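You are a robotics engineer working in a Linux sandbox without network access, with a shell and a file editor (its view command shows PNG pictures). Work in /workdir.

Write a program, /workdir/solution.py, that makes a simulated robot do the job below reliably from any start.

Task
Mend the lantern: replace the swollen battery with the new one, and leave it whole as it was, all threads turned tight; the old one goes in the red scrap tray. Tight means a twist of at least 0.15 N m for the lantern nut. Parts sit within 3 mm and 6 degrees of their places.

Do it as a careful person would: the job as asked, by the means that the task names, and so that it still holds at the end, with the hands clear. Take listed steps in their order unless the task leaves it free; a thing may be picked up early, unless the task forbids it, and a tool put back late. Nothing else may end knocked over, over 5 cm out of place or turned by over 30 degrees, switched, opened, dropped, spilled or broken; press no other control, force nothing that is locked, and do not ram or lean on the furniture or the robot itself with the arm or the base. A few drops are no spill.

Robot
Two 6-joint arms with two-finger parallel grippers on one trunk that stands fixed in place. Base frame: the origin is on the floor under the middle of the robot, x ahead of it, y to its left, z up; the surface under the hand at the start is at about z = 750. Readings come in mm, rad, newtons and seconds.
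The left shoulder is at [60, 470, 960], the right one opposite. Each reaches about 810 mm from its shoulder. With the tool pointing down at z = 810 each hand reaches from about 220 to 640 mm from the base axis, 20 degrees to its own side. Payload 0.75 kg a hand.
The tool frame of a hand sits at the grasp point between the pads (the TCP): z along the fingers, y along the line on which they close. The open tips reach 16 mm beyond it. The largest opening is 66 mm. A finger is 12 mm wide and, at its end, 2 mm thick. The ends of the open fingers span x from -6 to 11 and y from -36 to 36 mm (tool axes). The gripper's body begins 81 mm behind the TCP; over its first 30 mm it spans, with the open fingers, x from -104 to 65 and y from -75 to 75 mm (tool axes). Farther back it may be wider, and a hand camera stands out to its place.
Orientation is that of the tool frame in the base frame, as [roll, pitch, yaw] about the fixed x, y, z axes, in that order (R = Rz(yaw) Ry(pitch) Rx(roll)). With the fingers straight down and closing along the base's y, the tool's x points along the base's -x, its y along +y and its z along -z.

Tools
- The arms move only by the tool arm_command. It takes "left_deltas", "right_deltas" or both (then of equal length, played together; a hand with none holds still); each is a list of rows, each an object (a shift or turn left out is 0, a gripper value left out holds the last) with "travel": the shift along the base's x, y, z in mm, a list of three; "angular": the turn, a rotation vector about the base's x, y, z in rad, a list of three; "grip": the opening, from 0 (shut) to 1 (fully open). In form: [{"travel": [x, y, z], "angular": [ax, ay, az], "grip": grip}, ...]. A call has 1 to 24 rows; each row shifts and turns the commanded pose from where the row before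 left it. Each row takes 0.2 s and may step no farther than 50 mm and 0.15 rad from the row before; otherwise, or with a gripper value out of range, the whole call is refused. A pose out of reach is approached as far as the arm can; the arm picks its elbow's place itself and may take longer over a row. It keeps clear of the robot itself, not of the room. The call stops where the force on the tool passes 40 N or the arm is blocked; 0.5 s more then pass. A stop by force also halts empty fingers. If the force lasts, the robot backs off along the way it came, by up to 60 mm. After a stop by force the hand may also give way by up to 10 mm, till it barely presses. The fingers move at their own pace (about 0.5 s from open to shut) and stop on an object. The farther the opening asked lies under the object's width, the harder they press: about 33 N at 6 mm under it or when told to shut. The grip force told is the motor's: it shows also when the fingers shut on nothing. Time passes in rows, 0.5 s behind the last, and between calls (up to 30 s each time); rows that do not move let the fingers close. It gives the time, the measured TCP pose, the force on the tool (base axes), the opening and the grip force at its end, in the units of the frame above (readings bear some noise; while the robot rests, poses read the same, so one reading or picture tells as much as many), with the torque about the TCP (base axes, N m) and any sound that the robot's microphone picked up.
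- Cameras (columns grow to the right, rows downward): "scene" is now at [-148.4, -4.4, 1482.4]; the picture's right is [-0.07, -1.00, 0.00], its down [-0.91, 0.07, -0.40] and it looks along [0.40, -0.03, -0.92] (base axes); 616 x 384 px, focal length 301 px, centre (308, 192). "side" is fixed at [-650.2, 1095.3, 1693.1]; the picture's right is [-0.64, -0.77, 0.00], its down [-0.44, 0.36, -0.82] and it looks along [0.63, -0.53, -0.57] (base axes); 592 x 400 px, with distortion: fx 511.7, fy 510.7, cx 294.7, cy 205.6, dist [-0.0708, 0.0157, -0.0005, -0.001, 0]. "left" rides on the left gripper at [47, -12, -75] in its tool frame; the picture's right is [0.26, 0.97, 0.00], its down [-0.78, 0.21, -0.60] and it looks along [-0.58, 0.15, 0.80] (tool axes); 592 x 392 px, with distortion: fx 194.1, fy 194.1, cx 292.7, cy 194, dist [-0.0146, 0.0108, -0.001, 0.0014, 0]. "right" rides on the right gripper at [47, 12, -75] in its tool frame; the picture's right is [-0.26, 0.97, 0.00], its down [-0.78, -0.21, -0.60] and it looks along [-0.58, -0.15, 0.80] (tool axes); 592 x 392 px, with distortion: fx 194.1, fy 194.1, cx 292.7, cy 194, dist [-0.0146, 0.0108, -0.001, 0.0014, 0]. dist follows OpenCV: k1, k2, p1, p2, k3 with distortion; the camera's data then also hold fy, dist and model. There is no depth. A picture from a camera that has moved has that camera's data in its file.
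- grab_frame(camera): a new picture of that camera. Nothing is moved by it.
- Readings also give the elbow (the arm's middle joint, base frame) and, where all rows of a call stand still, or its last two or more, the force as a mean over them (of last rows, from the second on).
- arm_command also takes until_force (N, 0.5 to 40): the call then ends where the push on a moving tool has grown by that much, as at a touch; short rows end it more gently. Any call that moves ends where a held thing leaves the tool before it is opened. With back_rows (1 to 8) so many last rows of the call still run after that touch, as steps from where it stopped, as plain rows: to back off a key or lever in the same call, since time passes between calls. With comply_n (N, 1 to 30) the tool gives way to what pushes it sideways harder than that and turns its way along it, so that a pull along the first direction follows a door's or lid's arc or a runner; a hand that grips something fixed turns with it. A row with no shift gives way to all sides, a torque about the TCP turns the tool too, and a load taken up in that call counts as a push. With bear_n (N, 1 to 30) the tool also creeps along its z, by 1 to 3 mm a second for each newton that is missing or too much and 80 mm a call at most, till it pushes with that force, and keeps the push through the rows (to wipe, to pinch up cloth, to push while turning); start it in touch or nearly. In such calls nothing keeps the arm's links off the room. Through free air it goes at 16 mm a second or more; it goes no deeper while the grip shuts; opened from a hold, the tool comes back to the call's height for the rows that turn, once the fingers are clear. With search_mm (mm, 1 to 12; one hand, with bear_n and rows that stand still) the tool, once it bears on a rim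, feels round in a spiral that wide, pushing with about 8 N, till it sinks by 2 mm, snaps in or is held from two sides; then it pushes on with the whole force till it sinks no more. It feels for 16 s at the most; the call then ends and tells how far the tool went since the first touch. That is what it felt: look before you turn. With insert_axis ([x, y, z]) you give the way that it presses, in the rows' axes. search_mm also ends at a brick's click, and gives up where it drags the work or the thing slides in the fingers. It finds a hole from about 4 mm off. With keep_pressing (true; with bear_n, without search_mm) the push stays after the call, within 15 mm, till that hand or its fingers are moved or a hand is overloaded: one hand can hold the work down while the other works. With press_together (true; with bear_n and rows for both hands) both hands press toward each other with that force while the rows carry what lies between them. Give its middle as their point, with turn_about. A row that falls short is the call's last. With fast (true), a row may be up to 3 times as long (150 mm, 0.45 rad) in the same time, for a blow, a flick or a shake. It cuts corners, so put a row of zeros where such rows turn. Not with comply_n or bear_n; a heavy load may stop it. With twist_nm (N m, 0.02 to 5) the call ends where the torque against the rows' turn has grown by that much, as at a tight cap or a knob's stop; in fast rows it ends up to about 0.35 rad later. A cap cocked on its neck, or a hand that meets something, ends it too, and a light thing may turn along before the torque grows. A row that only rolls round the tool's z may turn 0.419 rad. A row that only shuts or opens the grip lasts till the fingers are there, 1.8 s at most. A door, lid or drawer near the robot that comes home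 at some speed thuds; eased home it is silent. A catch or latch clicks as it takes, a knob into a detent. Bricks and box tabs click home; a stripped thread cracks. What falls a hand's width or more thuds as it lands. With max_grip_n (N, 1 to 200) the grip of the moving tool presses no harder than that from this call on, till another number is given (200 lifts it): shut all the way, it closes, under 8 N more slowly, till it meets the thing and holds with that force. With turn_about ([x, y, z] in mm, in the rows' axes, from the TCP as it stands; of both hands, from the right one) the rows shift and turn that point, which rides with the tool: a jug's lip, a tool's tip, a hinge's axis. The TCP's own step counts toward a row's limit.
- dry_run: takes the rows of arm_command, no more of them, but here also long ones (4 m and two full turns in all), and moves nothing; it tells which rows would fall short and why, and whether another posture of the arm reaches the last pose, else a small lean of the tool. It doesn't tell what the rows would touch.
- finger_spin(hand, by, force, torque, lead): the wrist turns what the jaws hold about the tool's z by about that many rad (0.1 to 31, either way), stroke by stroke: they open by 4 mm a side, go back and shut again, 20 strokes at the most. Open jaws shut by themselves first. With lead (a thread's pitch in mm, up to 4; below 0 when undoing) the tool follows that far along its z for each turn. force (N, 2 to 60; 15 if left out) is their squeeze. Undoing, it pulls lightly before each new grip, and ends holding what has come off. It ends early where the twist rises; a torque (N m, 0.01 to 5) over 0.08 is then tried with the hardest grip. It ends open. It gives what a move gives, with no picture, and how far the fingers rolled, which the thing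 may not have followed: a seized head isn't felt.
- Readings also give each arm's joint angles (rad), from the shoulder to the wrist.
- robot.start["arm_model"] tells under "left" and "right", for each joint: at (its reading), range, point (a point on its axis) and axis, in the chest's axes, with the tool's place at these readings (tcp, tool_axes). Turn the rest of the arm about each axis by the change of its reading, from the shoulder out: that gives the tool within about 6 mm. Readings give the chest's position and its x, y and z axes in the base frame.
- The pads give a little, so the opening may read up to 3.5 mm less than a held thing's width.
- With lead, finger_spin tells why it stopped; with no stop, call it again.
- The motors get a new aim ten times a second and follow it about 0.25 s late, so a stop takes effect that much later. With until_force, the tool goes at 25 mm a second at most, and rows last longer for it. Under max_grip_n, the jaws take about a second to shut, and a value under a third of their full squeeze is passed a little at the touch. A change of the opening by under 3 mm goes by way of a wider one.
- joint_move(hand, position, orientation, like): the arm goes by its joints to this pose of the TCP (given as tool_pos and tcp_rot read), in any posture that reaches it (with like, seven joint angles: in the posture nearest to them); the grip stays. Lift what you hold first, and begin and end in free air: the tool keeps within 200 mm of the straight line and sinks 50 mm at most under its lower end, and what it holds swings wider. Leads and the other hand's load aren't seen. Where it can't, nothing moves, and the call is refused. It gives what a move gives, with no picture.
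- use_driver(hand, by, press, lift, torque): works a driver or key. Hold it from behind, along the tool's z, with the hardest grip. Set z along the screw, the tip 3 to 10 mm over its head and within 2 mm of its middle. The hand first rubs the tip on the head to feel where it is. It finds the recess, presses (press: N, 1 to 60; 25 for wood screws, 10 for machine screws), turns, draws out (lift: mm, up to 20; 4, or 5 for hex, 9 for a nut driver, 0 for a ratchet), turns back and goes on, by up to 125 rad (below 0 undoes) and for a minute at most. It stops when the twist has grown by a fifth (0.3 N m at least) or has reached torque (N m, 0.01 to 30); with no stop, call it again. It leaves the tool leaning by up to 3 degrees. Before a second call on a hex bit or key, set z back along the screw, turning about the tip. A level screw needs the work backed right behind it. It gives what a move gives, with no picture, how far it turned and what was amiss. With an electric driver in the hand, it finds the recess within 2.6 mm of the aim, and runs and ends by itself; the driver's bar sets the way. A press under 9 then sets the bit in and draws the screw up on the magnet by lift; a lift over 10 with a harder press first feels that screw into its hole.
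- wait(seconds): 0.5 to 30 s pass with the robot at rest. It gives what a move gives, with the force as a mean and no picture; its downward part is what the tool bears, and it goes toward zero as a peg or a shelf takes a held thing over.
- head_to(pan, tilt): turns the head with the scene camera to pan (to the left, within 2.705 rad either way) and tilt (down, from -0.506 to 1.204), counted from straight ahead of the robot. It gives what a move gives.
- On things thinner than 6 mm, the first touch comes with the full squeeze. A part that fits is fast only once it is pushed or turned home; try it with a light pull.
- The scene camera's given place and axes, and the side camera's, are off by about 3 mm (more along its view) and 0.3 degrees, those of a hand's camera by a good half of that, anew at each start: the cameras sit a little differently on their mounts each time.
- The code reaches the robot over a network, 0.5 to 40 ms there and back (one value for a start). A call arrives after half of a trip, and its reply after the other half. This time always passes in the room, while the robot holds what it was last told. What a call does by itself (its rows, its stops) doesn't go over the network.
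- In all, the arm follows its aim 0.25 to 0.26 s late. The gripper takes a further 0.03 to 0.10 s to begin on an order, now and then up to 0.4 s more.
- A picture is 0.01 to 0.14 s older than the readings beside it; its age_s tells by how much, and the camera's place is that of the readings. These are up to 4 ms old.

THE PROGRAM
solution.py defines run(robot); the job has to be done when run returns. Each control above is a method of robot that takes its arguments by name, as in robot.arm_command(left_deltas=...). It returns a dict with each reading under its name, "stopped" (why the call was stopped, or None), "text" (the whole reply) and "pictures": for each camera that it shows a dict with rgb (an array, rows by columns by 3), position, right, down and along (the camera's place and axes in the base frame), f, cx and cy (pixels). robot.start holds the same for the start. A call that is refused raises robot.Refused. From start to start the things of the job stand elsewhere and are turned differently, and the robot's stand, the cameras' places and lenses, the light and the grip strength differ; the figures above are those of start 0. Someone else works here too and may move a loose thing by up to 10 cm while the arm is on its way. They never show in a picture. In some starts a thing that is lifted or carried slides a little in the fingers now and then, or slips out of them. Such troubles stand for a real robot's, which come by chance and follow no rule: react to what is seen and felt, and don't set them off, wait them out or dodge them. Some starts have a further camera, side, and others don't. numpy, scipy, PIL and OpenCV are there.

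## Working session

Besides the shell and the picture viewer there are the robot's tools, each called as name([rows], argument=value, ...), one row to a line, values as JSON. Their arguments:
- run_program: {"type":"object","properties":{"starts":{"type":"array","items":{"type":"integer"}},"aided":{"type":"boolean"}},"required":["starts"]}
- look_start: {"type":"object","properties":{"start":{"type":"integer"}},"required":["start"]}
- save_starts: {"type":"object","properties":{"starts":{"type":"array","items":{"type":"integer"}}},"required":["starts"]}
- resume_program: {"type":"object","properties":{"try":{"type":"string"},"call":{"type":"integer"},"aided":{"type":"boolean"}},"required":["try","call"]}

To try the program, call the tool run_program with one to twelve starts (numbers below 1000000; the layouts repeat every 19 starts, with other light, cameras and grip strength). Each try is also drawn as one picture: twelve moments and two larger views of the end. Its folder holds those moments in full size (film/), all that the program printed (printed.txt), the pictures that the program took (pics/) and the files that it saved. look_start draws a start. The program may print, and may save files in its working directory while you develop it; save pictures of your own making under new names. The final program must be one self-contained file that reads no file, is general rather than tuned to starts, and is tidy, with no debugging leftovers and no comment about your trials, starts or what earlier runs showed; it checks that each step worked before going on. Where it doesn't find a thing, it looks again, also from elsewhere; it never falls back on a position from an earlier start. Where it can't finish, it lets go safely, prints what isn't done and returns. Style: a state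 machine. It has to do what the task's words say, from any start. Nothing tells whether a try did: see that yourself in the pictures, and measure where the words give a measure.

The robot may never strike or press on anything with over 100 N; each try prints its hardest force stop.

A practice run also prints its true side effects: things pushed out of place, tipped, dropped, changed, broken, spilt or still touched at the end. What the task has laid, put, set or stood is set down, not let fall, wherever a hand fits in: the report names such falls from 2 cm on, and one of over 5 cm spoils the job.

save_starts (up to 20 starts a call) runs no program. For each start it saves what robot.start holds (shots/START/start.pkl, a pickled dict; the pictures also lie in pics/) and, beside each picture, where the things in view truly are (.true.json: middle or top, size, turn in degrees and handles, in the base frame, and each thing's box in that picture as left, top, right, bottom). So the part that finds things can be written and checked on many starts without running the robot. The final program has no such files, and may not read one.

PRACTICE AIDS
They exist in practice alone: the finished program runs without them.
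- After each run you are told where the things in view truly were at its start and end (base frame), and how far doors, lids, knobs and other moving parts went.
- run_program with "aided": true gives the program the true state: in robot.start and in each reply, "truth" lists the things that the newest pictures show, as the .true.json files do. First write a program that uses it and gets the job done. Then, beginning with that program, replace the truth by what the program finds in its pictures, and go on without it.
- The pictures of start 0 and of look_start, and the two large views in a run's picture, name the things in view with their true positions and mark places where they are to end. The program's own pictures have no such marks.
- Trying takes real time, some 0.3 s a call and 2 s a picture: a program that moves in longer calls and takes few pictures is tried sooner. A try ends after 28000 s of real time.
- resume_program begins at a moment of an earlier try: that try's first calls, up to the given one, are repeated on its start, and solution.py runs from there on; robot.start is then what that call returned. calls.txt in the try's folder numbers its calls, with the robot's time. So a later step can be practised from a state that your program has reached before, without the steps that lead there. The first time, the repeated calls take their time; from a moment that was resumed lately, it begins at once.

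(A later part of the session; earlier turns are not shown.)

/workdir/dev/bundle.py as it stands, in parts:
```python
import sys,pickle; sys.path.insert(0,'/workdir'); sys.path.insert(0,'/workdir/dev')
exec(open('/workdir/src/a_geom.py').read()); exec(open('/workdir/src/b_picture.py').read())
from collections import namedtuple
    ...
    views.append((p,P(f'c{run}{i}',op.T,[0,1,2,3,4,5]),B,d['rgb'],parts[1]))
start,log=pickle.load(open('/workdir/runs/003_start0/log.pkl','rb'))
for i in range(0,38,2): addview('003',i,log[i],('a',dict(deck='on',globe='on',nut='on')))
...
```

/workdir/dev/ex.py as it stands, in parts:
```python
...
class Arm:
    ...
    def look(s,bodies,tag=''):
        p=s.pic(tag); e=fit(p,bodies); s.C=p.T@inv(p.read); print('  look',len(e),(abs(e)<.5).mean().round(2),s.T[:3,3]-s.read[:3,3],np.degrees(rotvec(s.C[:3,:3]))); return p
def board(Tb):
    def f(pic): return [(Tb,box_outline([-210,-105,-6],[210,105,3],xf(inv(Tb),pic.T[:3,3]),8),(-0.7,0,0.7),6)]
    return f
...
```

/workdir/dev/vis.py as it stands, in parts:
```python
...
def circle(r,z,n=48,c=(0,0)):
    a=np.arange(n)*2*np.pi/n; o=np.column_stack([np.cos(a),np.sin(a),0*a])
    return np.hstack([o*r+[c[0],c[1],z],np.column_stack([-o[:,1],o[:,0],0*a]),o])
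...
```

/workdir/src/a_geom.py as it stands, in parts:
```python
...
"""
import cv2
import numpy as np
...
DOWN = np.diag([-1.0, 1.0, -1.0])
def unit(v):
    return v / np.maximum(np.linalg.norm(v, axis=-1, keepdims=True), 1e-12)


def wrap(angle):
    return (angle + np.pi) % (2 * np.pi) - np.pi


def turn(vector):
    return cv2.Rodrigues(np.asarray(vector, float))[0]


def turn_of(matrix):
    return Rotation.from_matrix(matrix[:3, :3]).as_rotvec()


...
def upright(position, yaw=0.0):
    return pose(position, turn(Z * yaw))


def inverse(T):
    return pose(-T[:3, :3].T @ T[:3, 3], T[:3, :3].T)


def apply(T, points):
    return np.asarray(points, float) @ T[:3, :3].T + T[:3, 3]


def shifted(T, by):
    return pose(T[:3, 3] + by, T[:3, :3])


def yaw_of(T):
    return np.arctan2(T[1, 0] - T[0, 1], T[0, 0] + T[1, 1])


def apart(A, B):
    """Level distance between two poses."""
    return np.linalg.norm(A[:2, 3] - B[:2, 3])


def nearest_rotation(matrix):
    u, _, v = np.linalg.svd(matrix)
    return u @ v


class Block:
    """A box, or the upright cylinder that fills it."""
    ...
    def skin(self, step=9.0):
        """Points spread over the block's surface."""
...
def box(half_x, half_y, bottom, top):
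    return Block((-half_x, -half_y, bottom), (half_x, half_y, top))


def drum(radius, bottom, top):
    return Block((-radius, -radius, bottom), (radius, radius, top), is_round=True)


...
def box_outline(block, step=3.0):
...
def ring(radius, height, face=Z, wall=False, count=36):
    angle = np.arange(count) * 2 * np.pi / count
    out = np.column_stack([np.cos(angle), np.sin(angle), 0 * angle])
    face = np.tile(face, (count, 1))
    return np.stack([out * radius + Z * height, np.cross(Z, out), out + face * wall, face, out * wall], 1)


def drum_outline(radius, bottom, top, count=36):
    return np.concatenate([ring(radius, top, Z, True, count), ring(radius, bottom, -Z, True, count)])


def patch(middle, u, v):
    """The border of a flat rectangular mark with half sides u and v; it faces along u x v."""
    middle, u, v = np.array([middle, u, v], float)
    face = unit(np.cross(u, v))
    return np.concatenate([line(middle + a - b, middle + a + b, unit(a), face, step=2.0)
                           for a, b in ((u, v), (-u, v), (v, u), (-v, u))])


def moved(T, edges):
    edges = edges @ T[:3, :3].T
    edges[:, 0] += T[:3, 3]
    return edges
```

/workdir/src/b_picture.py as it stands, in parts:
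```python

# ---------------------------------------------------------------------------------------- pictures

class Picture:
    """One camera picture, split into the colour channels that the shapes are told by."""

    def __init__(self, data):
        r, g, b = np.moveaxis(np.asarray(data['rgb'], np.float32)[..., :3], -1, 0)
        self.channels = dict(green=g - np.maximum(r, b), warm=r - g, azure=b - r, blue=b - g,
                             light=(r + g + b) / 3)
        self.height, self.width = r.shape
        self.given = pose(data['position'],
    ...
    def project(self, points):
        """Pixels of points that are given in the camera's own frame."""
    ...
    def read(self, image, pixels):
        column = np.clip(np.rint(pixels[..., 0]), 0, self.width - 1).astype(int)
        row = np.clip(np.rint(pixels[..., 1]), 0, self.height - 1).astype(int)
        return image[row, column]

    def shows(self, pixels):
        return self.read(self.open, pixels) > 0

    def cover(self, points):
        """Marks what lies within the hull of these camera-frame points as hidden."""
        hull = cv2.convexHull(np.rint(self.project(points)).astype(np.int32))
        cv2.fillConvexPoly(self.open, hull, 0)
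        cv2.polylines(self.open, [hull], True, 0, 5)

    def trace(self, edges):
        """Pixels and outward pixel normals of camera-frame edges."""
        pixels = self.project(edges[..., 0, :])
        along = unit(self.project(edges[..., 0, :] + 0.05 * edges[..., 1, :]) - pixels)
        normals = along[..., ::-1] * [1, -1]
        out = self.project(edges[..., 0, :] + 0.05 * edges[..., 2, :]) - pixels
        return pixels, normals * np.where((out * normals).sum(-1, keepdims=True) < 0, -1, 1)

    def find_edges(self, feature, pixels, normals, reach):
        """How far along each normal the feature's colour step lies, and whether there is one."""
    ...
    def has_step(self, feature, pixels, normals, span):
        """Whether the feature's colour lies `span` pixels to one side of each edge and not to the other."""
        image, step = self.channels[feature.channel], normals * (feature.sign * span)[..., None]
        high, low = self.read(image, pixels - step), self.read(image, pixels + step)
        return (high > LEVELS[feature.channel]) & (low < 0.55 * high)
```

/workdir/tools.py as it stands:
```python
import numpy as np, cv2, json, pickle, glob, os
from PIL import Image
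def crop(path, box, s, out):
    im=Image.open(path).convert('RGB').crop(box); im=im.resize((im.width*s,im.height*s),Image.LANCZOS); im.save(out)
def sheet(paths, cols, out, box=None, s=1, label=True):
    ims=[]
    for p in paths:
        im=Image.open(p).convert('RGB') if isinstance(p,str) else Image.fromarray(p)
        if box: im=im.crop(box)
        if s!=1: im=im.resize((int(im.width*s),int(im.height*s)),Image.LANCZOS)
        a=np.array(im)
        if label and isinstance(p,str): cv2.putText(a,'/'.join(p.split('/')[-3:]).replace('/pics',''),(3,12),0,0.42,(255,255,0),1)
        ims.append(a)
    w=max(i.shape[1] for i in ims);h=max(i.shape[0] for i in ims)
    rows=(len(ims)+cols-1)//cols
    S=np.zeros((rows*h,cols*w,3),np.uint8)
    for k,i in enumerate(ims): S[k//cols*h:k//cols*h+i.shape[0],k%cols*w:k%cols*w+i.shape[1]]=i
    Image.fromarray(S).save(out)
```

View /workdir/v/a.png

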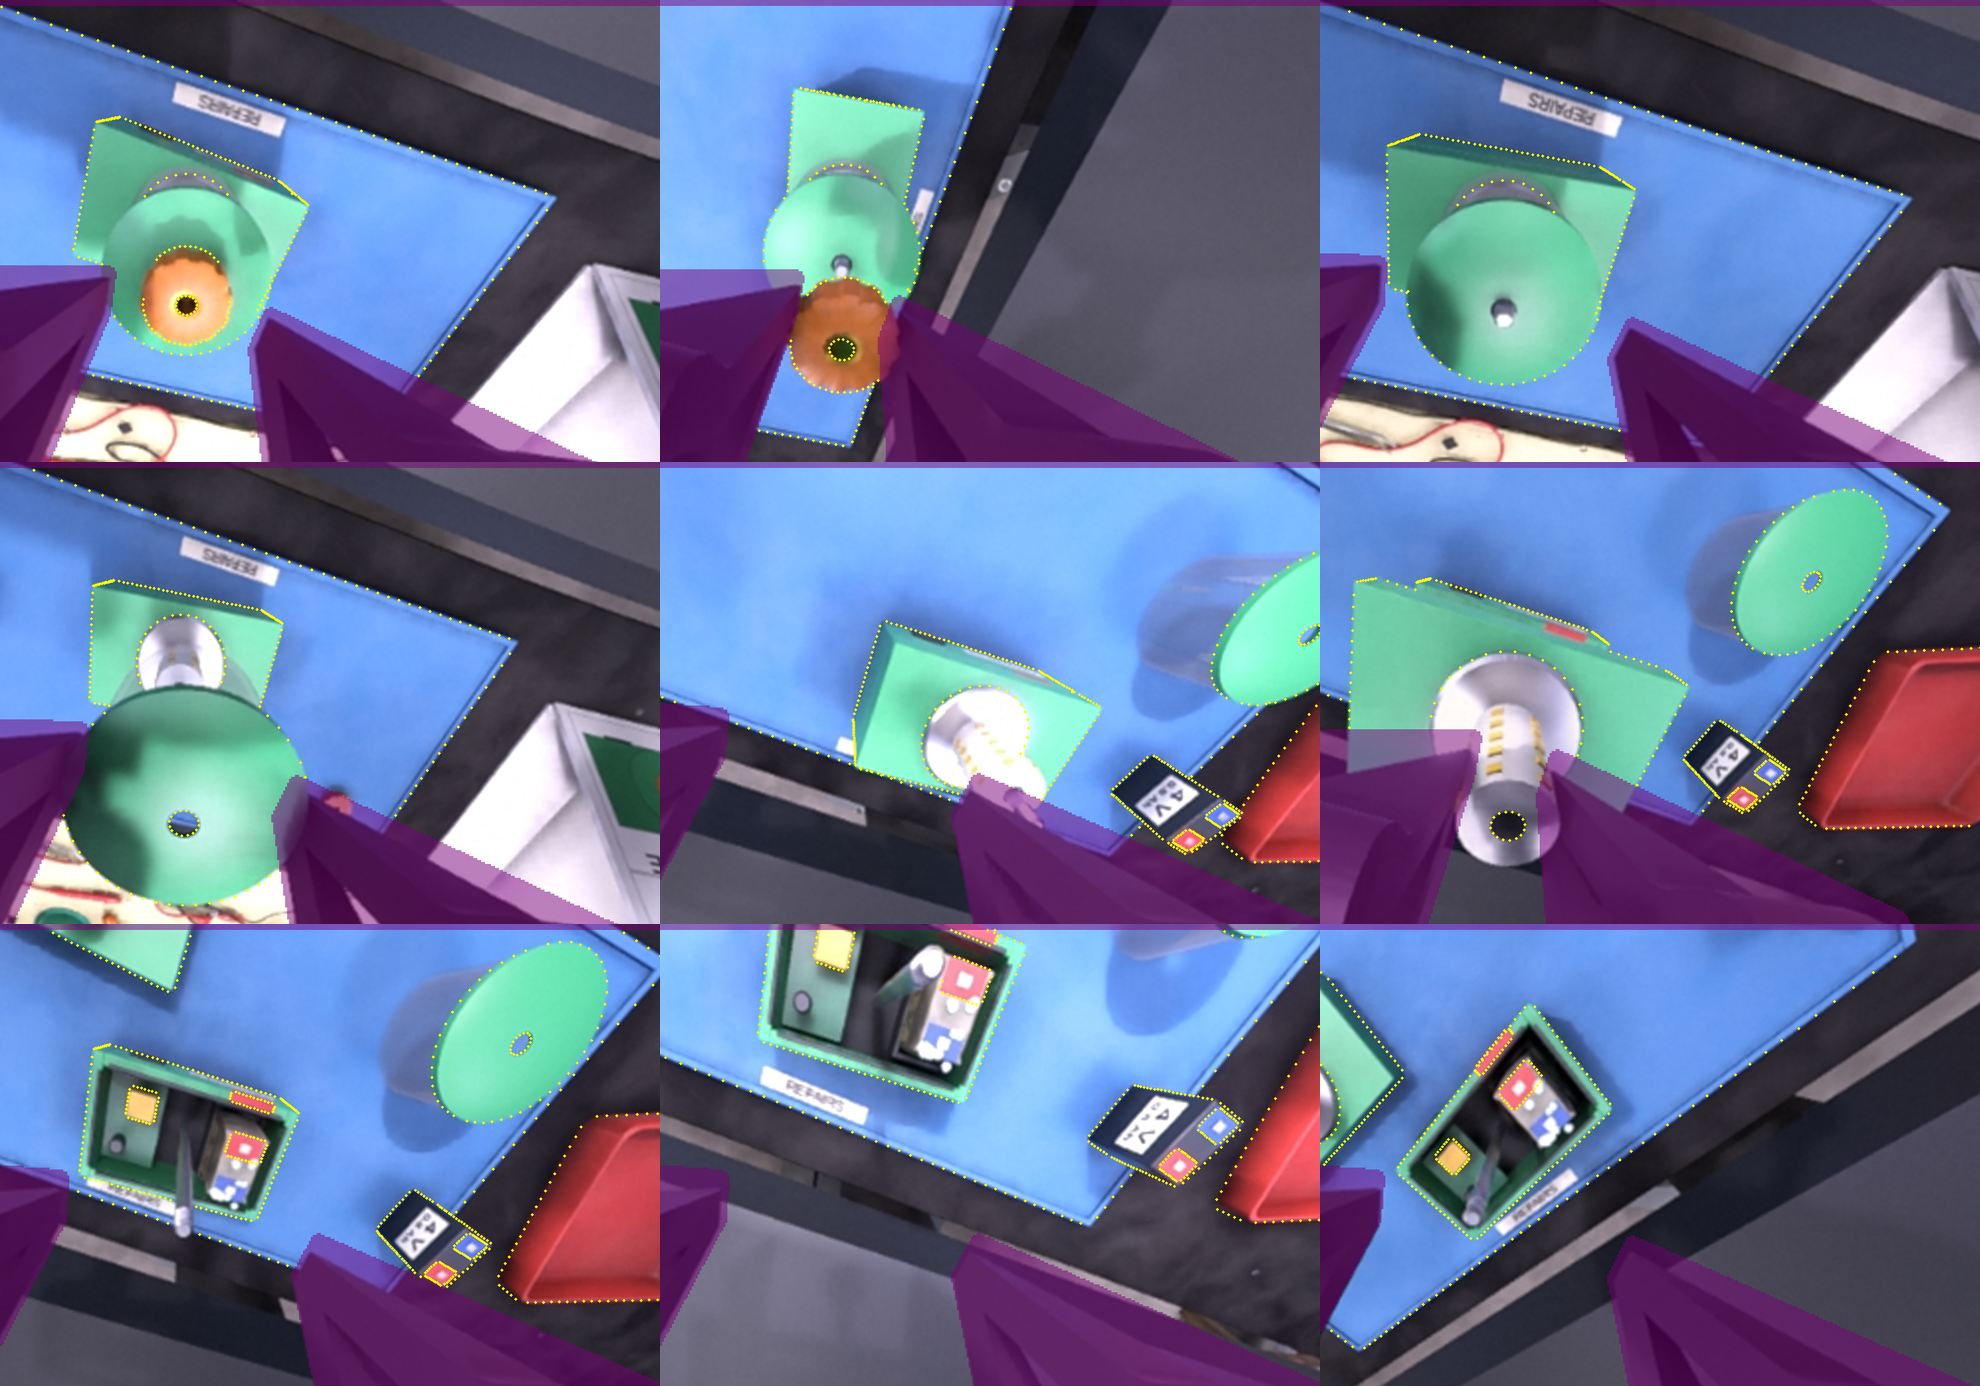

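```bash
cd /workdir; sed -i 's/^import cv2$/from collections import Counter, namedtuple\n\nimport cv2/' src/a_geom.py
python - <<'E'
s=open('/workdir/src/b_picture.py').read()
s=s.replace('''class Picture:''','''LEVELS = dict(green=10, warm=30, azure=35, blue=35, light=50)    # a channel's least value for its colour


class Picture:''')
open('/workdir/src/b_picture.py','w').write(s)
E
cat > src/c_shapes.py <<'E'


# ------------------------------------------------------------------------------------------ shapes

# A feature's channel is higher inside its edges than outside (sign 1) or lower (sign -1). `blur` is
# how well its edges are defined, in pixels. `against` names the only background that it shows on.
Feature = namedtuple('Feature', 'edges channel sign blur against', defaults=(1, 0.4, None))

# A shape's origin is the middle of its foot. `mark` is a point and the channel that is high there,
# `grain` the step for searching it and `period` the turn after which it looks the same (0: round).
Shape = namedtuple('Shape', 'name solids features mark grain period')

TABLE, FLOOR = 750.0, 756.0    # heights of the table and of the repair board's floor
ROD_TIP, RIM, LIP = 149.0, 50.0, 54.0    # heights on the lantern's base


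def terminal(y, channel):
    return Feature(patch((0, y, 62.3), X * 8.4, Y * 5.4), channel)


BOARD = Shape('repair board', [], [Feature(box_outline(box(210, 105, -6, 3.5), 8), 'azure')],
              ((0, 0, 0), 'azure'), 12, np.pi)
TRAY = Shape('scrap tray', [box(60, 60, 0, 30)], [Feature(box_outline(box(60, 60, 0, 28.5), 6), 'warm')],
             ((0, 0, 4), 'warm'), 7, np.pi / 2)
BASE = Shape('lantern base', [box(50, 29, 0, RIM), drum(3, RIM, ROD_TIP)],
             [Feature(box_outline(box(50, 29, 0, RIM)), 'green', against='no green'),
              Feature(patch((-26, -27.5, RIM), X * 11, Y * 2.1), 'warm')],
             ((40, 27, RIM), 'green'), 3, 2 * np.pi)
DECK = Shape('lantern deck', [box(50, 29, 0, 24), drum(24.5, 24, 26.4), drum(11, 26, 78)],
             [Feature(box_outline(box(50, 29, 0, 24)), 'green', against='no green'),
              Feature(drum_outline(24.5, 24, 26.4), 'green', -1, 0.6),
              Feature(ring(3.7, 78, count=16), 'light', -1)],
             ((40, 0, 24), 'green'), 4, np.pi)
GLOBE = Shape('lantern globe', [drum(27.5, 0, 60), drum(29, 60, 65.4), drum(14, 65, 67.5)],
              [Feature(drum_outline(29, 60.3, 65.4, 48), 'green', against='no green'),
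               Feature(ring(3.5, 68, count=16), 'green', -1)],
              ((18, 0, 67), 'green'), 3, 0)
NUT = Shape('lantern nut', [drum(13.5, 0, 16)],
            [Feature(drum_outline(13.1, 0, 16.6, 47), 'warm', blur=0.9),
             Feature(ring(3.1, 16, count=16), 'light', -1)],
            ((8, 0, 16), 'warm'), 2, 0)
NEW = Shape('new battery', [box(11, 17, 0, 62)],
            [Feature(box_outline(box(11, 17, 0, 62)), 'azure', -1, against='board'),
             terminal(-10.1, 'warm'), terminal(10.1, 'blue')],
            ((0, -10.1, 62), 'warm'), 2.5, 2 * np.pi)
OLD = Shape('swollen battery', [box(12, 17, 0, 62)],
            [Feature(box_outline(box(11.5, 17, 0, 62)), 'azure', -1, 0.9, 'board'), terminal(-10.1, 'warm')],
            ((0, -10.1, 62), 'warm'), 2.5, 2 * np.pi)
GREEN = (BASE, DECK, GLOBE)


def finger_edges(gap):
    """The straight parts of both fingers' outlines, as the hand's camera sees them."""
    h, lines = gap / 2, []
    for side in ([1, 1, 1], [1, -1, 1]):
        for a, b, out in (((9, h + 3.6, 13.6), (14, h + 14.6, -11), X),
                          ((-2.2, h + 0.3, 12.8), (-15.4, h + 3.95, -24), -Y),
                          ((9.5, h + 0.05, 16), (0, h, 16), -Y)):
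            lines.append(line(a, b, out, -Z, step=2.0) * side)
    return np.concatenate(lines)


def finger_hulls(gap):
    """Points whose hull in the hand's camera covers one finger, for each finger."""
    points = np.array([(10.5, 0, 16), (-1, 0, 16), (9, 3, 16), (14.5, 16, -14), (-15.4, 4, -24), (-28, 7, -60),
                       (19, 28, -32), (19, 45, -36), (0, 50, -75), (-28, 50, -75)]) + Y * gap / 2
    return points, points * [1, -1, 1]


def gripper_solids(gap):
    solids = [Block((-104, -75, -260), (65, 75, -81))]
    for low, high in (((-7, 0, 0), (13, 9, 16)), ((-14, 0, -20), (16, 20, 0)), ((-36, 0, -81), (28, 42, -20))):
        low, high = np.array([low, high]) + Y * gap / 2
        solids += [Block(low, high), Block((low[0], -high[1], low[2]), (high[0], -low[1], high[2]))]
    return solids
E
cat > src/d_world.py <<'E'


# -------------------------------------------------------------------------------------- estimation

# Standard deviations of a pose: three turns, then three shifts, in the axes of what it rides on.
SLIDING = np.array([0, 0, 0.04, 3, 3, 0])
SEATED = np.array([0.002, 0.002, 0.008, 0.3, 0.3, 0.2])
LOOSE = np.array([0.03, 0.03, 0.05, 2, 2, 2.5])
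GRIPPED = np.array([0.012, 0.04, 0.03, 1.5, 0.7, 1.5])


def cross_matrix(v):
    return np.cross(np.eye(3), v)


def nudged(T, change):
    return pose(T[:3, 3] + change[3:], turn(change[:3]) @ T[:3, :3])


def twist_matrix(axes, point):
    """Maps a turn about `point` and a shift, both given in `axes`, to a twist about the origin."""
    return np.block([[axes, np.zeros((3, 3))], [cross_matrix(point) @ axes, axes]])


class Frame:
    """An estimated pose that rides on a parent frame, or on none."""

    def __init__(self, world, anchor, spread, parent=None):
        self.world, self.anchor, self.parent = world, anchor, parent
        self.slots = world.allot(spread)

    def carrier(self):
        return self.parent.pose() if self.parent else np.eye(4)

    def local(self):
        return nudged(self.anchor, self.world.state[self.slots])

    def pose(self):
        return self.carrier() @ self.local()

    def jacobian(self):
        """The frame's twist for each change of the world's state."""
        J = self.parent.jacobian() if self.parent else np.zeros((6, len(self.world.state)))
        J[:, self.slots] += twist_matrix(self.carrier()[:3, :3], self.pose()[:3, 3])
        return J


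class Thing(Frame):
    """A thing of the job. It stands free, sits on another thing or is held."""

    def __init__(self, world, shape, level=FLOOR):
        super().__init__(world, np.eye(4), np.zeros(6))
        self.shape, self.name, self.level, self.known = shape, shape.name, level, False
        self.skin = np.concatenate([solid.skin() for solid in shape.solids] or [np.zeros((0, 3))])
        self.ground = 0.0

    def family(self):
        return [self] + [thing for thing in self.world.things if thing.parent is self]

    def loosen(self, spread):
        spread = np.array(spread, float)
        if not self.shape.period and not self.parent:
            spread[2] = 0
        self.world.covariance[self.slots, self.slots] += spread ** 2

    def put(self, local, spread, parent=None):
        """Forgets the thing's pose and starts anew from this one."""
        world = self.world
        self.anchor, self.parent, self.known = local, parent, True
        world.state[self.slots] = world.covariance[self.slots, :] = world.covariance[:, self.slots] = 0
        self.loosen(spread)

    def hand_over(self, parent, spread):
        """Lets the thing ride on another parent from where it is."""
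        world, here, J = self.world, self.pose(), self.jacobian()
        self.parent = parent
        self.anchor, world.state[self.slots] = inverse(self.carrier()) @ here, 0
        change = np.eye(len(world.state))
        change[self.slots] = np.linalg.solve(twist_matrix(self.carrier()[:3, :3], here[:3, 3]),
                                             J - parent.jacobian())
        world.covariance = change @ world.covariance @ change.T
        self.loosen(spread)


class World:
    """The Kalman filter over all frames, and the ways to see things in a picture."""

    def __init__(self):
        self.state, self.covariance, self.things = np.zeros(0), np.zeros((0, 0)), []
        self.board, self.tray = self.add(BOARD), self.add(TRAY, TABLE)
        self.base, self.deck, self.globe, self.nut, self.new, self.old = (
            self.add(shape) for shape in (BASE, DECK, GLOBE, NUT, NEW, OLD))

    def add(self, shape, level=FLOOR):
        self.things.append(Thing(self, shape, level))
        return self.things[-1]

    def allot(self, spread):
        slots = len(self.state) + np.arange(len(spread))
        self.state = np.pad(self.state, (0, len(spread)))
        self.covariance = np.pad(self.covariance, (0, len(spread)))
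        self.covariance[slots, slots] = np.square(spread)
        return slots

    def save(self):
        return self.state.copy(), self.covariance.copy(), [(t.anchor, t.parent, t.known) for t in self.things]

    def restore(self, saved):
        self.state, self.covariance = saved[0].copy(), saved[1].copy()
        for thing, kept in zip(self.things, saved[2]):
            thing.anchor, thing.parent, thing.known = kept

    def on_board(self, points, margin=0.0):
        local = np.abs(apply(inverse(self.board.pose()), points))
        return (local[..., 0] < 210 - margin) & (local[..., 1] < 105 - margin)

    def outline(self, picture, camera, things):
        """The features of these things, cut down to the edges that the picture should show."""
        eye, to_camera = camera.pose()[:3, 3], inverse(camera.pose())
        blockers = [(thing, inverse(thing.pose())) for thing in self.things if thing.known]
        items = []
        for thing in things:
            for feature in thing.shape.features:
                edges = moved(thing.pose(), feature.edges)
                sight = unit(edges[:, 0] - eye)
                facing = (sight[:, None] * edges[:, 3:]).sum(-1) < 0
                seen = apply(to_camera, edges[:, 0])
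                keep = np.flatnonzero((facing[:, 0] != facing[:, 1]) & (seen[:, 2] > 20)
                                      & (np.abs((sight * edges[:, 1]).sum(1)) < 0.93)
                                      & picture.shows(picture.project(seen)))
                beside = edges[keep, 0] + 1.2 * unit(edges[keep, 2])
                clear = np.ones(len(keep), bool)
                for other, to_other in blockers if len(keep) else ():
                    for solid in other.shape.solids:
                        if other is thing.parent and not solid.is_round and thing.shape in (OLD, NEW):
                            clear &= feature.against is None    # it stands inside this hollow thing
                            continue
                        entry = solid.entry(apply(to_other, eye), apply(to_other, beside))
                        clear &= entry > 1 - 1.5 / np.linalg.norm(beside - eye, axis=1)
                        if feature.against == 'board' or feature.against and other.shape in GREEN:
                            clear &= np.isinf(entry)
                if feature.against == 'board':
                    clear &= self.on_board(eye + (beside - eye) * (FLOOR - eye[2]) / (beside[:, 2:] - eye[2]), 2)
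                if clear.sum() >= 6:
                    items.append((thing, feature._replace(edges=feature.edges[keep[clear]])))
        return items

    def fit(self, picture, camera, outline):
        """Corrects the state by the edges that `outline()` lists.

        Returns the share of those edges that were found where they belong, and how many there are.
        """
        prior, identity = self.state.copy(), np.eye(len(self.state))
        for stage, share in enumerate((1, 0.6, 0.3, 0.1, 0)):
            if stage % 2 == 0:
                items = outline()
            if not items:
                return 0.0, 0
            terms = [self.measure(picture, camera, frame, feature, share) for frame, feature in items]
            linear = self.state.copy()
            for narrowing in (1, 0.8, 0.6, 0.5):
                information, pull = 0 * identity, 0 * prior
                for (_, feature), (rows, J, offset, found, reach, _) in zip(items, terms):
                    scale = np.maximum(0.3 * reach * narrowing, feature.blur)
                    miss = (offset - rows @ (J @ (self.state - linear))) / scale
                    weight = found / (scale * (1 + miss ** 2)) ** 2 * min(1, 20 / len(rows))
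                    rows_1 = np.column_stack([rows, offset + rows @ (J @ (linear - prior))])
                    sums = weight @ rows_1    # blur widens or narrows each feature as a whole
                    moments = rows_1.T @ (rows_1 * weight[:, None]) - np.outer(sums, sums) / (weight.sum() + 20)
                    information += J.T @ moments[:6, :6] @ J
                    pull += J.T @ moments[:6, 6]
                posterior = np.linalg.solve(identity + self.covariance @ information, self.covariance)
                self.state = prior + posterior @ pull
        self.covariance = (posterior + posterior.T) / 2
        shares = [np.mean(found & stepped & (np.abs(offset) < 0.6 + feature.blur))
                  for (_, feature), (_, _, offset, found, _, stepped) in zip(items, terms)]
        counts = [len(feature.edges) for _, feature in items]
        return np.average(shares, weights=np.minimum(counts, 30)), sum(counts)

    def measure(self, picture, camera, frame, feature, share):
        """Looks for a feature's edges, as far off as `share` of their uncertainty allows."""
        view = camera.pose()
        edges = moved(inverse(view) @ frame.pose(), feature.edges)
        pixels, normals = picture.trace(edges)
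        slopes = ((picture.project(edges[:, :1] + 0.01 * np.eye(3)) - pixels[:, None]) * normals[:, None]).sum(-1)
        slopes = slopes @ view[:3, :3].T / 0.01
        rows = np.hstack([np.cross(apply(view, edges[:, 0]), slopes), slopes])
        J = frame.jacobian() - camera.jacobian()
        spread = np.sqrt(np.maximum((rows @ (J @ self.covariance @ J.T) * rows).sum(1), 0))
        reach = 1.6 + feature.blur + share * np.minimum(2.5 * spread, 22)
        offset, found = picture.find_edges(feature, pixels, normals, reach)
        return rows, J, offset, found, reach, picture.has_step(feature, pixels, normals, np.full(len(pixels), 2.0))

    def guesses(self, picture, camera, thing):
        """The few poses of a free-standing thing and its riders that suit the picture's colours best."""
        to_camera, shape = inverse(camera.pose()), thing.shape
        riders = [(t.shape, np.eye(4) if t is thing else t.local()) for t in thing.family()]
        top, on_top = max(riders, key=lambda rider: apply(rider[1], rider[0].mark[0])[2] * (rider[0] is not OLD))
        mark, channel = apply(on_top, top.mark[0]), top.mark[1]
        seeds = np.mgrid[150:760:top.grain, -600:600:top.grain].reshape(2, -1).T
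        seeds = np.column_stack([seeds, np.full(len(seeds), thing.level + mark[2])])
        if thing is not self.board:
            seeds = seeds[self.on_board(seeds, -330 if thing is self.tray else -70)]
        pixels = picture.project(apply(to_camera, seeds))
        seeds = seeds[picture.shows(pixels) & (picture.read(picture.channels[channel], pixels) > LEVELS[channel])]
        if not len(seeds):
            return []
        seeds = seeds[::1 + len(seeds) // 1500]
        size = np.linalg.norm(shape.features[0].edges[:, 0, :2], axis=1).max()
        found = []
        for yaw in np.arange(0, shape.period or 1e-9, min(0.25, 1.2 * shape.grain / size + 0.03)):
            spin = upright((0, 0, 0), yaw)
            places = seeds - apply(spin, mark)
            hits = count = 0
            for rider, local in riders:
                for feature in rider.features[:1 if rider in GREEN[1:] or rider is NUT else None]:
                    edges = moved(to_camera @ shifted(spin @ local, 0), feature.edges[::1 + len(feature.edges) // 60])
                    edges = np.repeat(edges[None], len(places), 0)
                    edges[:, :, 0] += places[:, None] @ to_camera[:3, :3].T
                    facing = (edges[:, :, :1] * edges[:, :, 3:]).sum(-1) < 0
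                    pixels, normals = picture.trace(edges)
                    shown = (facing[..., 0] != facing[..., 1]) & picture.shows(pixels)
                    span = np.maximum(0.8 * shape.grain * picture.focal[0] / edges[:, :, 0, 2], 1.3)
                    hits += (shown & picture.has_step(feature, pixels, normals, span)).sum(1) / (shown.sum(1) + 3)
                    count += 1
            found += [(hits[k] / count, upright(places[k], yaw)) for k in np.argsort(-hits)[:4]]
        others = [t.pose() for t in self.things[1:] if t.known and t not in thing.family() and thing is not self.board]
        best = []
        for score, guess in sorted(found, key=lambda item: -item[0]):
            if len(best) < 3 and score > 0.2 and all(apart(guess, other) > 20 for other in others + best):
                best.append(guess)
        return best

    def locate(self, picture, camera, thing, search=True):
        """Updates a thing and its riders from the picture. Tells whether the picture shows it."""
        def outline():
            return self.outline(picture, camera, thing.family())

        def attempt(handicap):
            share, count = self.fit(picture, camera, outline)
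            results.append((share * min(1, count / 20) - handicap, self.save()))
            self.restore(before)
            return max(score for score, _ in results)

        before, results, best = self.save(), [], 0
        if thing.known:
            best = attempt(0)
            for slack in (1, 3) if thing is not self.board else ():
                if best < 1 - 0.1 * slack:
                    thing.loosen(slack * (GRIPPED if thing.parent else SLIDING))
                    best = attempt(0.03 * slack)
        if best < 0.55 and search and not thing.parent:
            for guess in self.guesses(picture, camera, thing):
                if thing.known and thing.shape.period == np.pi and np.trace(guess @ inverse(thing.pose())) < 2:
                    guess = guess @ upright((0, 0, 0), np.pi)
                thing.put(guess, SLIDING * [1, 1, 2, *[thing.shape.grain / 3] * 3])
                best = attempt(0.12)
        if best < 0.45:
            return False
        self.restore(max(results, key=lambda result: result[0])[1])
        return True
E
cat > src/e_arm.py <<'E'


# -------------------------------------------------------------------------------------------- arms

JOINTS = [0, 1, 3, 4, 5, 6]    # the moving joints among the seven that are read
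FULL_GAP = 66.0
WRIST = 199.7    # from the wrist's middle to the TCP
DRIFT = np.array([0.003, 0.003, 0.003, 1.0, 1.0, 1.0])    # what the model of an arm's errors misses


class Setback(Exception):
    """A step did not work out. The job goes on from a fresh look."""


class Linkage:
    """An arm's joints, with their estimated errors: the tool's true pose for any readings."""

    MIDDLE = np.array([0, 0.4, 0.9, 0, 0, 0])

    def __init__(self, world, start, side):
        model, chest = start['arm_model'][side], np.array(start['chest position'])
        self.zero, self.points, self.axes = (np.array(model[key], float)[JOINTS] for key in ('at', 'point', 'axis'))
        self.points, self.axes = self.points + chest, unit(self.axes)
        self.home = pose(model['tcp'] + chest, nearest_rotation(np.transpose(model['tool_axes'])))
        self.shoulder, self.angles, self.world = self.points[1], self.zero, world
        self.offsets = world.allot(np.full(6, 0.025))
        self.bending = world.allot(np.full(4, 0.01))
        self.stand = world.allot(np.full(3, 3.0))
        self.drift = world.allot(DRIFT)

    def chain(self, angles):
        """The tool's pose at these exact angles, and each joint's twist."""
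        T, axes, points = np.eye(4), [], []
        for axis, point, angle in zip(self.axes, self.points, angles - self.zero):
            axes.append(T[:3, :3] @ axis)
            points.append(apply(T, point))
            R = turn(axis * angle)
            T = T @ pose(point - R @ point, R)
        return T @ self.home, np.hstack([axes, np.cross(points, axes)]).T

    def unchain(self, goal, angles):
        """The exact angles near these that give the pose."""
        for _ in range(25):
            T, twists = self.chain(angles)
            J = np.vstack([twists[:3] * 300, twists[3:] - cross_matrix(T[:3, 3]) @ twists[:3]])
            miss = np.r_[turn_of(goal @ inverse(T)) * 300, goal[:3, 3] - T[:3, 3]]
            if np.abs(miss).max() < 0.02:
                break
            step = np.linalg.solve(J.T @ J + np.eye(6), J.T @ miss)
            angles = angles + step * min(1, 0.2 / np.abs(step).max())
        return angles

    def errors(self):
        state, bend = self.world.state, np.zeros((6, 6))
        bend[1:3, 1:3] = state[self.bending].reshape(2, 2)
        return state[self.offsets] - bend @ self.MIDDLE, np.eye(6) + bend, state[self.drift] + np.r_[0, 0, 0, state[self.stand]]

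    def pose(self):
        offsets, gain, drift = self.errors()
        return nudged(self.chain(gain @ self.angles + offsets)[0], drift)

    def solve(self, goal, near):
        """The readings at which the tool is truly at the goal."""
        offsets, gain, drift = self.errors()
        return np.linalg.solve(gain, self.unchain(nudged(goal, -drift), gain @ near + offsets) - offsets)

    def jacobian(self):
        offsets, gain, _ = self.errors()
        T, twists = self.chain(gain @ self.angles + offsets)
        J = np.zeros((6, len(self.world.state)))
        J[:, self.offsets] = twists
        J[:, self.bending] = np.kron(twists[:, 1:3], (self.angles - self.MIDDLE)[1:3])
        J[3:, self.stand] = np.eye(3)
        J[:, self.drift] = twist_matrix(np.eye(3), T[:3, 3])
        return J

    def wander(self, distance):
        """Lets the drift fade and grow unknown as the tool moves on."""
        world, kept = self.world, np.exp(-0.02 - distance / 400)
        world.state[self.drift] *= kept
        world.covariance[self.drift, :] *= kept
        world.covariance[:, self.drift] *= kept
        world.covariance[self.drift, self.drift] += (1 - kept ** 2) * DRIFT ** 2


class Arm:
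    """Moves one tool to true poses, leading each joint by what its friction makes it lag."""

    def __init__(self, robot, world, side):
        self.robot, self.side, self.load, self.parked = robot, side, None, False
        self.tool = Linkage(world, robot.start, side)
        self.learned = np.zeros((2, 6))
        self.take(robot.start)
        self.command = self.reading
        self.mount = inverse(self.reading) @ Picture(robot.start['pictures'][side]).given
        self.camera = Frame(world, self.mount, [0.003] * 3 + [2.0] * 3, self.tool)
        self.last_view = self.reading

    def take(self, reply):
        side = self.side
        self.reading = pose(reply[side + '_tool_pos'], Rotation.from_euler('xyz', reply[side + '_tcp_rot']).as_matrix())
        self.tool.angles = self.tool.unchain(self.reading, np.array(reply[side + '_joint angles'])[JOINTS])
        self.gap, self.stopped, self.reply = reply[side + '_finger_gap'], reply.get('stopped'), reply

    def picture(self, data=None):
        picture = Picture(data or self.robot.grab_frame(camera=self.side)['pictures'][self.side])
        self.reading = picture.given @ inverse(self.mount)
        self.tool.angles = self.tool.unchain(self.reading, self.tool.angles)
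        step = inverse(self.last_view) @ self.reading
        self.tool.wander(np.linalg.norm(step[:3, 3]) + 30 * np.linalg.norm(turn_of(step)))
        self.last_view = self.reading
        return picture

    def pose(self):
        return self.tool.pose()

    def wrist(self, T):
        """From the shoulder to the wrist, with the tool at T."""
        return T[:3, 3] - WRIST * T[:3, 2] - self.tool.shoulder

    def heading(self, T):
        """The bearing of the arm and the roll of its wrist, with the tool at T."""
        x, y, _ = self.wrist(T)
        return np.arctan2(y, x), wrap(yaw_of(T[:3, :3] @ DOWN) - np.arctan2(y, x))

    def path(self, start, goal, step):
        """Poses along the straight way, easing in and out, with the wrist rolling within its range."""
        yaws = [sum(self.heading(T)) for T in (start, goal)]
        tilts = [turn_of(T[:3, :3] @ DOWN @ turn(-Z * yaw)) for T, yaw in zip((start, goal), yaws)]
        a, b = (np.r_[T[:3, 3], tilt, yaw] for T, tilt, yaw in zip((start, goal), tilts, yaws))
        count = int(max(np.linalg.norm((b - a)[:3]) / step, np.linalg.norm((b - a)[3:]) / 0.12)) + 1
        shares = np.cumsum([0.5] + [1] * (count - 1) + [0.5]) / count if count > 1 else [1]
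        return [pose(v[:3], turn(v[3:6]) @ turn(Z * v[6]) @ DOWN) for v in (a + (b - a) * s for s in shares)]

    def lag(self, way):
        """By how much each joint's aim has to lead it, moving this way (-1, 0 or 1)."""
        sag = 8.3e-5 * np.linalg.norm(self.wrist(self.reading)[:2])
        ahead, back = self.learned + [[0.003, 0.002, 0.002, 0.004, 0.007, 0.005],
                                      [-0.003, -0.004 - sag, -0.018, -0.004, -0.007, -0.005]]
        return (ahead + back) / 2 + way * (ahead - back) / 2

    def send(self, rows, **options):
        """Plays rows. After a stop the robot takes the measured pose for the commanded one."""
        for first in range(0, len(rows), 24):
            self.take(self.robot.arm_command(**{self.side + '_deltas': rows[first:first + 24]}, **options))
            if self.stopped:
                self.command = self.reading
                break
        self.parked = False

    def rows_to(self, aim):
        """The rows that take the command to these joint angles."""
        goal = self.tool.chain(aim)[0]
        travel, angular = goal[:3, 3] - self.command[:3, 3], turn_of(goal @ inverse(self.command))
        count = int(max(np.linalg.norm(travel) / 48, np.linalg.norm(angular) / 0.148)) + 1
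        self.command = goal
        return [dict(travel=(travel / count).tolist(), angular=(angular / count).tolist()) for _ in range(count)]

    def line(self, goal, step=30.0, gap=None, free=True):
        """Moves straight to a true pose. `free` says that nothing will be touched on the way."""
        angles, rows, lead = self.tool.angles, [], np.zeros(6)
        for T in self.path(self.pose(), goal, step):
            following = self.tool.solve(T, angles)
            way = np.sign(following - angles) * (np.abs(following - angles) > 0.0008)
            angles, lead = np.where(way, following, angles), self.lag(way)
            rows += self.rows_to(angles + lead)
        if gap is not None:
            rows[0]['grip'] = min(gap / FULL_GAP, 1.0)
        self.send(rows + [dict(travel=[0, 0, 0])])
        if self.stopped:
            raise Setback(f'the {self.side} arm was stopped: {self.stopped}')
        if free:
            short = np.clip(0.25 * (angles - self.tool.angles), -0.003, 0.003) * [0, 1, 1, 0, 0, 0]
            self.learned = np.clip(self.learned + short * [way > 0, way < 0], -0.015, 0.015)

    def settle(self, goal, level=1.0, height=2.0):
        """Corrects in free air until the tool is this near to the goal, or as near as it gets."""
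        for _ in range(6):
            here = self.pose()
            if (apart(here, goal) < level and abs(here[2, 3] - goal[2, 3]) < height
                    and np.linalg.norm(turn_of(goal @ inverse(here))) < 0.012 * level):
                break
            self.line(goal)

    def bear(self, force=0.0):
        """Rows that make the tool press straight down with about this force, or rest."""
        lever = np.linalg.norm(self.wrist(self.reading)[:2])
        push = np.array([0, lever / 265e3, 290 / 227e3, 0, 0, 0]) * force
        return self.rows_to(self.tool.angles + self.lag(np.array([0, force > 0, 0, 0, 0, 0])) + push)

    def roll(self, yaw, rate=0.41):
        """Rows that turn only the wrist's last joint, by this angle about the upward vertical."""
        count = int(abs(yaw) / rate) + 1
        vector = -self.command[:3, 2] * yaw
        self.command = pose(self.command[:3, 3], turn(vector) @ self.command[:3, :3])
        return [dict(angular=(vector / count).tolist()) for _ in range(count)]

    def grip(self, gap):
        return [dict(grip=min(gap / FULL_GAP, 1.0))]

    def unfold(self, position):
        """Goes by the joints to a pose given outright, so that the command is exactly known."""
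        self.take(self.robot.joint_move(hand=self.side, position=[float(v) for v in position],
                                        orientation=[np.pi, 0.0, np.pi]))
        self.command = self.reading if self.stopped else pose(position, DOWN)
E
cat > dev/lib.py <<'E'
import glob,os,sys,pickle,json
sys.path.insert(0,'/workdir'); sys.path.insert(0,'/workdir/dev')
def source(): return ''.join(open(f).read() for f in sorted(glob.glob('/workdir/src/?_*.py')))
def load():
    open('/workdir/dev/job.py','w').write(source()); import job; return job
E
cat > dev/t_sweep.py <<'E'
from lib import *
J=load(); from job import *
import time
np.set_printoptions(linewidth=200,suppress=True,precision=2)
start,log=pickle.load(open('/workdir/runs/003_start0/log.pkl','rb'))
class Rb: pass
rb=Rb(); rb.start=start
w=World(); L=Arm(rb,w,'left')
class Given:
    def __init__(s,w): s.w=w
    def pose(s): return s.T
    def jacobian(s): return np.zeros((6,len(s.w.state)))
G=Given(w); sc=Frame(w,np.eye(4),[.005]*3+[3,3,4],G)
p=Picture(start['pictures']['scene']); G.T=p.given
for t,z in((w.deck,50),(w.globe,74),(w.nut,142)): t.put(pose((0,0,z)),SEATED,w.base); t.known=False
def show(t): T=t.pose(); return np.r_[T[:3,3],np.degrees(yaw_of(T))]
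for t in (w.board,w.tray,w.base,w.new):
    t0=time.time()
    if t is w.base:
        for k in t.family()[1:]: k.known=True
    print(t.name,w.locate(p,sc,t),show(t),time.time()-t0)
errs=[]
for i,l in enumerate(log):
    if l[1]!='left': continue
    t0=time.time(); L.take(l[2]); p=L.picture(l[3]['pictures']['left']); a=inverse(w.board.pose())@L.pose()
    sh=w.fit(p,L.camera,lambda:[(L.tool,Feature(finger_edges(L.gap),'light',-1))]) if i==0 else None
    for h in finger_hulls(L.gap): p.cover(apply(inverse(L.camera.local()),h))
    r=[w.locate(p,L.camera,t) for t in (w.board,w.base,w.new,w.tray)]
    b=inverse(w.board.pose())@L.pose(); d=b[:3,3]-a[:3,3]; errs.append(np.r_[d,turn_of(b@inverse(a))*1000])
    print(i,L.reading[:3,3],r,errs[-1],show(w.base),sh,round(time.time()-t0,2))
print(np.sqrt(np.mean(np.square(errs[3:]),0)),w.state[L.tool.offsets]*1000,w.state[L.tool.bending]*1000,w.state[L.tool.stand],w.state[L.camera.slots],show(w.board))
E
cd dev; OMP_NUM_THREADS=1 python t_sweep.py
```

```text
repair board True [318.94 191.65 756.    90.38] 0.4371793270111084
scrap tray True [ 337.63 -130.02  750.     22.25] 0.10310125350952148
lantern base False [0. 0. 0. 0.] 3.4559195041656494
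new battery True [275.46   9.38 756.   -95.08] 1.0767168998718262
0 [ 270.94  186.06 1037.6 ] [True, True, True, True] [ -2.72  -3.88   0.09 -16.65 -19.25 -27.12] [274.16 179.9  756.    86.14] (np.float64(0.8717948717948718), 78) 4.48
1 [272.46 183.73 971.86] [True, True, True, True] [-0.32  0.    0.13 -0.63 -0.42 -1.87] [274.16 180.04 756.    86.21] None 0.21
2 [ 273.4   182.39 1024.38] [True, True, True, True] [ 0.23 -0.06 -0.17 -0.96 -0.51  1.56] [274.19 180.01 756.    86.2 ] None 0.22
3 [271.94 183.52 971.26] [True, True, True, True] [-0.03  0.09  0.05 -0.04  0.1  -1.24] [274.16 180.02 756.    86.24] None 0.21
4 [ 272.82  182.33 1023.05] [True, True, True, True] [ 0.14 -0.15  0.14 -0.79  0.05  0.84] [274.15 180.01 756.    86.2 ] None 0.24
5 [272.05 183.45 971.26] [True, True, True, True] [-0.23 -0.08  0.18  0.46 -0.02 -0.74] [274.1  180.02 756.    86.23] None 0.21
6 [273.67 183.44 968.63] [True, True, True, True] [ 0.29  0.31 -0.05  0.4   0.01 -0.01] [274.31 179.99 756.    86.2 ] None 0.22
7 [270.69 184.53 976.57] [True, True, True, True] [-0.18 -0.08 -0.04  0.24  0.26  0.14] [274.32 179.99 756.    86.22] None 0.21
8 [273.68 183.08 967.45] [True, True, True, True] [-0.09 -0.05  0.09 -0.24  0.22  0.  ] [274.27 180.   756.    86.23] None 0.22
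9 [269.83 183.9  975.99] [True, True, True, True] [ 0.23 -0.04 -0.1   0.44 -0.51 -0.07] [274.21 180.02 756.    86.26] None 0.21
10 [274.58 183.73 967.94] [True, True, True, True] [ 0.06 -0.12  0.01 -0.27  0.21  0.31] [274.22 179.99 756.    86.26] None 0.22
11 [271.11 184.36 975.88] [True, True, True, True] [ 0.09  0.13  0.05  0.14  0.36 -0.18] [274.16 179.97 756.    86.28] None 0.22
12 [273.61 185.17 977.47] [True, True, True, True] [ 0.01 -0.01  0.02 -0.01 -0.27  0.11] [274.19 179.96 756.    86.28] None 0.21
13 [272.54 181.38 968.79] [True, True, True, True] [-0.02 -0.1   0.    0.27  0.07 -0.07] [274.21 179.99 756.    86.27] None 0.21
14 [273.91 185.2  978.17] [True, True, True, True] [-0.16  0.11 -0.16 -0.17 -0.06 -0.29] [274.18 180.04 756.    86.28] None 0.22
15 [273.53 181.69 968.08] [True, True, True, True] [-0.02  0.02  0.11  0.19 -0.04  0.07] [274.18 180.06 756.    86.27] None 0.21
16 [349.8  121.02 949.43] [True, False, False, True] [-0.61 -0.71  0.36 -0.67  0.24  1.2 ] [274.17 180.2  756.    86.26] None 4.82
17 [349.81 221.07 985.03] [True, True, False, False] [-0.4   0.39 -0.2   0.11 -0.26 -0.35] [274.15 180.31 756.    86.26] None 0.59
18 [ 383.75   70.66 1009.47] [True, False, True, True] [-0.79 -1.51 -1.13  3.62 -1.98  1.43] [274.13 180.67 756.    86.22] None 2.99
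19 [304.3  156.24 935.67] [True, True, False, True] [ 0.6   0.32  0.06  0.16 -0.3  -2.59] [274.08 180.69 756.    86.23] None 1.39
20 [ 348.03  148.86 1036.25] [True, True, False, False] [-0.    0.62  0.24 -1.84 -0.54  0.84] [273.78 180.78 756.    86.72] None 0.74
21 [358.73 148.15 954.05] [True, False, False, False] [-0.23  0.39 -0.08  0.54  0.44  0.68] [273.71 180.64 756.    86.74] None 2.64
22 [ 333.84  254.87 1024.11] [True, True, True, True] [-0.4  -0.6  -0.65  0.78 -2.42  1.01] [273.85 180.29 756.    86.63] None 0.19
23 [344.91 141.27 981.11] [True, True, False, False] [-0.35  0.27  0.52 -0.67  0.94 -0.51] [273.83 180.32 756.    86.66] None 2.66
24 [ 275.84  243.93 1011.34] [True, True, False, False] [ 0.25  0.16 -0.31 -0.56 -0.   -0.04] [273.87 180.31 756.    86.61] None 0.99
25 [310.08 100.   985.75] [True, True, False, False] [-0.27  0.18 -0.31 -0.08 -0.1  -0.11] [273.87 180.41 756.    86.58] None 2.56
26 [318.47 108.37 954.49] [True, True, True, True] [0.18 0.02 0.71 0.66 0.92 0.25] [273.87 180.48 756.    86.52] None 0.29
27 [291.56 268.   971.43] [True, True, True, True] [-0.17 -0.45 -0.45  0.42 -2.05  0.98] [273.88 180.39 756.    86.5 ] None 0.24
28 [322.32 273.43 990.78] [True, True, True, True] [ 0.27 -0.1   0.14  0.03  0.05 -0.41] [273.97 180.32 756.    86.48] None 0.3
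29 [ 394.76  166.93 1013.06] [True, False, False, True] [ 0.05  0.29 -0.16  0.69  0.21 -0.14] [273.97 180.31 756.    86.49] None 4.06
30 [ 321.21  225.06 1000.65] [True, True, False, False] [-0.46  0.07 -0.26 -1.07 -0.61  0.31] [273.94 180.37 756.    86.47] None 0.72
31 [389.73 278.7  946.44] [True, False, False, False] [ 0.03  0.27 -0.05  0.53 -0.13 -0.32] [273.96 180.39 756.    86.47] None 0.94
32 [ 287.69  277.3  1020.82] [True, True, False, False] [-0.31  0.01 -0.1  -0.09 -0.26  0.31] [273.98 180.44 756.    86.44] None 0.48
33 [372.31 267.66 970.1 ] [True, True, False, False] [ 0.14  0.11  0.1   0.34 -0.31 -0.3 ] [265.14 180.73 756.    86.39] None 1.03
34 [268.06 223.82 992.88] [True, True, True, True] [-0.25 -0.18  0.05  0.65 -0.24  0.34] [273.74 180.35 756.    86.15] None 0.25
35 [ 363.93  176.41 1026.81] [True, True, False, True] [ 0.53 -0.03 -0.34 -0.78  1.57 -0.33] [273.79 180.37 756.    86.31] None 0.71
36 [ 312.16  157.58 1020.45] [True, True, True, True] [-0.15  0.27  0.05  0.25 -0.62 -1.26] [273.83 180.26 756.    86.29] None 0.11
37 [383.63 114.66 953.04] [True, False, True, True] [ 0.01  0.26  0.45  0.38 -0.48  0.05] [273.83 180.29 756.    86.3 ] None 2.84
38 [313.44 182.4  994.97] [True, True, True, True] [-0.21 -0.09 -0.24  0.39 -0.23 -1.59] [273.79 180.31 756.    86.27] None 0.1
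39 [313.14 182.58 995.07] [True, True, True, True] [ 0.02 -0.04  0.03 -0.06  0.14  0.06] [273.78 180.35 756.    86.26] None 0.1
40 [312.94 182.66 995.17] [True, True, True, True] [ 0.02  0.04  0.01 -0.12 -0.07  0.14] [273.78 180.37 756.    86.25] None 0.11
41 [313.04 182.55 995.37] [True, True, True, True] [ 0.16  0.15  0.03 -0.17  0.03  0.03] [273.8  180.38 756.    86.25] None 0.11
42 [312.97 182.62 995.58] [True, True, True, True] [ 0.06 -0.    0.04 -0.13  0.14  0.03] [273.8  180.4  756.    86.25] None 0.17
[0.28 0.35 0.31 0.78 0.72 0.74] [ 13.04   2.6   -4.79 -31.5    7.88 -14.06] [-0.44  0.4   0.76  0.34] [ 1.08 -2.5  -0.52] [ 0.    0.    0.   -0.17  0.15 -0.61] [317.82 191.87 756.    90.2 ]
```

```bash
cd /workdir; cat >> dev/lib.py <<'E'
def overlay(J,w,p,cam,rgb,s=2,text=''):
    import cv2,numpy as np
    im=cv2.resize(np.ascontiguousarray(np.asarray(rgb)[...,:3]),None,fx=s,fy=s,interpolation=cv2.INTER_CUBIC)
    for t,f in w.outline(p,cam,[t for t in w.things if t.known]):
        rows,Jm,off,found,reach,st=w.measure(p,cam,t,f,0)
        uv,_=p.trace(J.moved(J.inverse(cam.pose())@t.pose(),f.edges))
        for q,o,fo,k in zip(uv,off,found,st):
            c=(255,255,0) if fo and abs(o)<.6+f.blur and k else (255,140,0) if fo and abs(o)<.6+f.blur else (255,0,255)
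            cv2.circle(im,tuple(int(v) for v in np.round((q+.5)*s-.5)),1,c,-1)
    cv2.putText(im,text,(4,18),0,.55,(255,255,255),3); cv2.putText(im,text,(4,18),0,.55,(0,0,0),1)
    return im
E
cd dev; python - <<'E'
s=open('t_sweep.py').read()
s=s.replace("errs=[]","errs=[];ims=[];sp=p;sT=G.T").replace("    print(i,L.reading","    if i in(16,33,18,29,21): ims.append(overlay(J,w,p,L.camera,l[3]['pictures']['left']['rgb'],2,str(i)))\n    print(i,L.reading")
s+="""
ims.append(overlay(J,w,sp,sc,start['pictures']['scene']['rgb'],4)[300:1084,500:1684])
from tools import sheet; sheet(ims,2,'/workdir/v/a.png',s=.8)
print([show(type('a',(),dict(pose=lambda g=g:g))) for g in w.guesses(sp,sc,w.base)], w.fit(sp,sc,lambda:w.outline(sp,sc,w.base.family())))
"""
open('t_sweep.py','w').write(s)
E
OMP_NUM_THREADS=1 python t_sweep.py | tail -1
```

```text
[] (np.float64(0.41494194154113795), 223)
```

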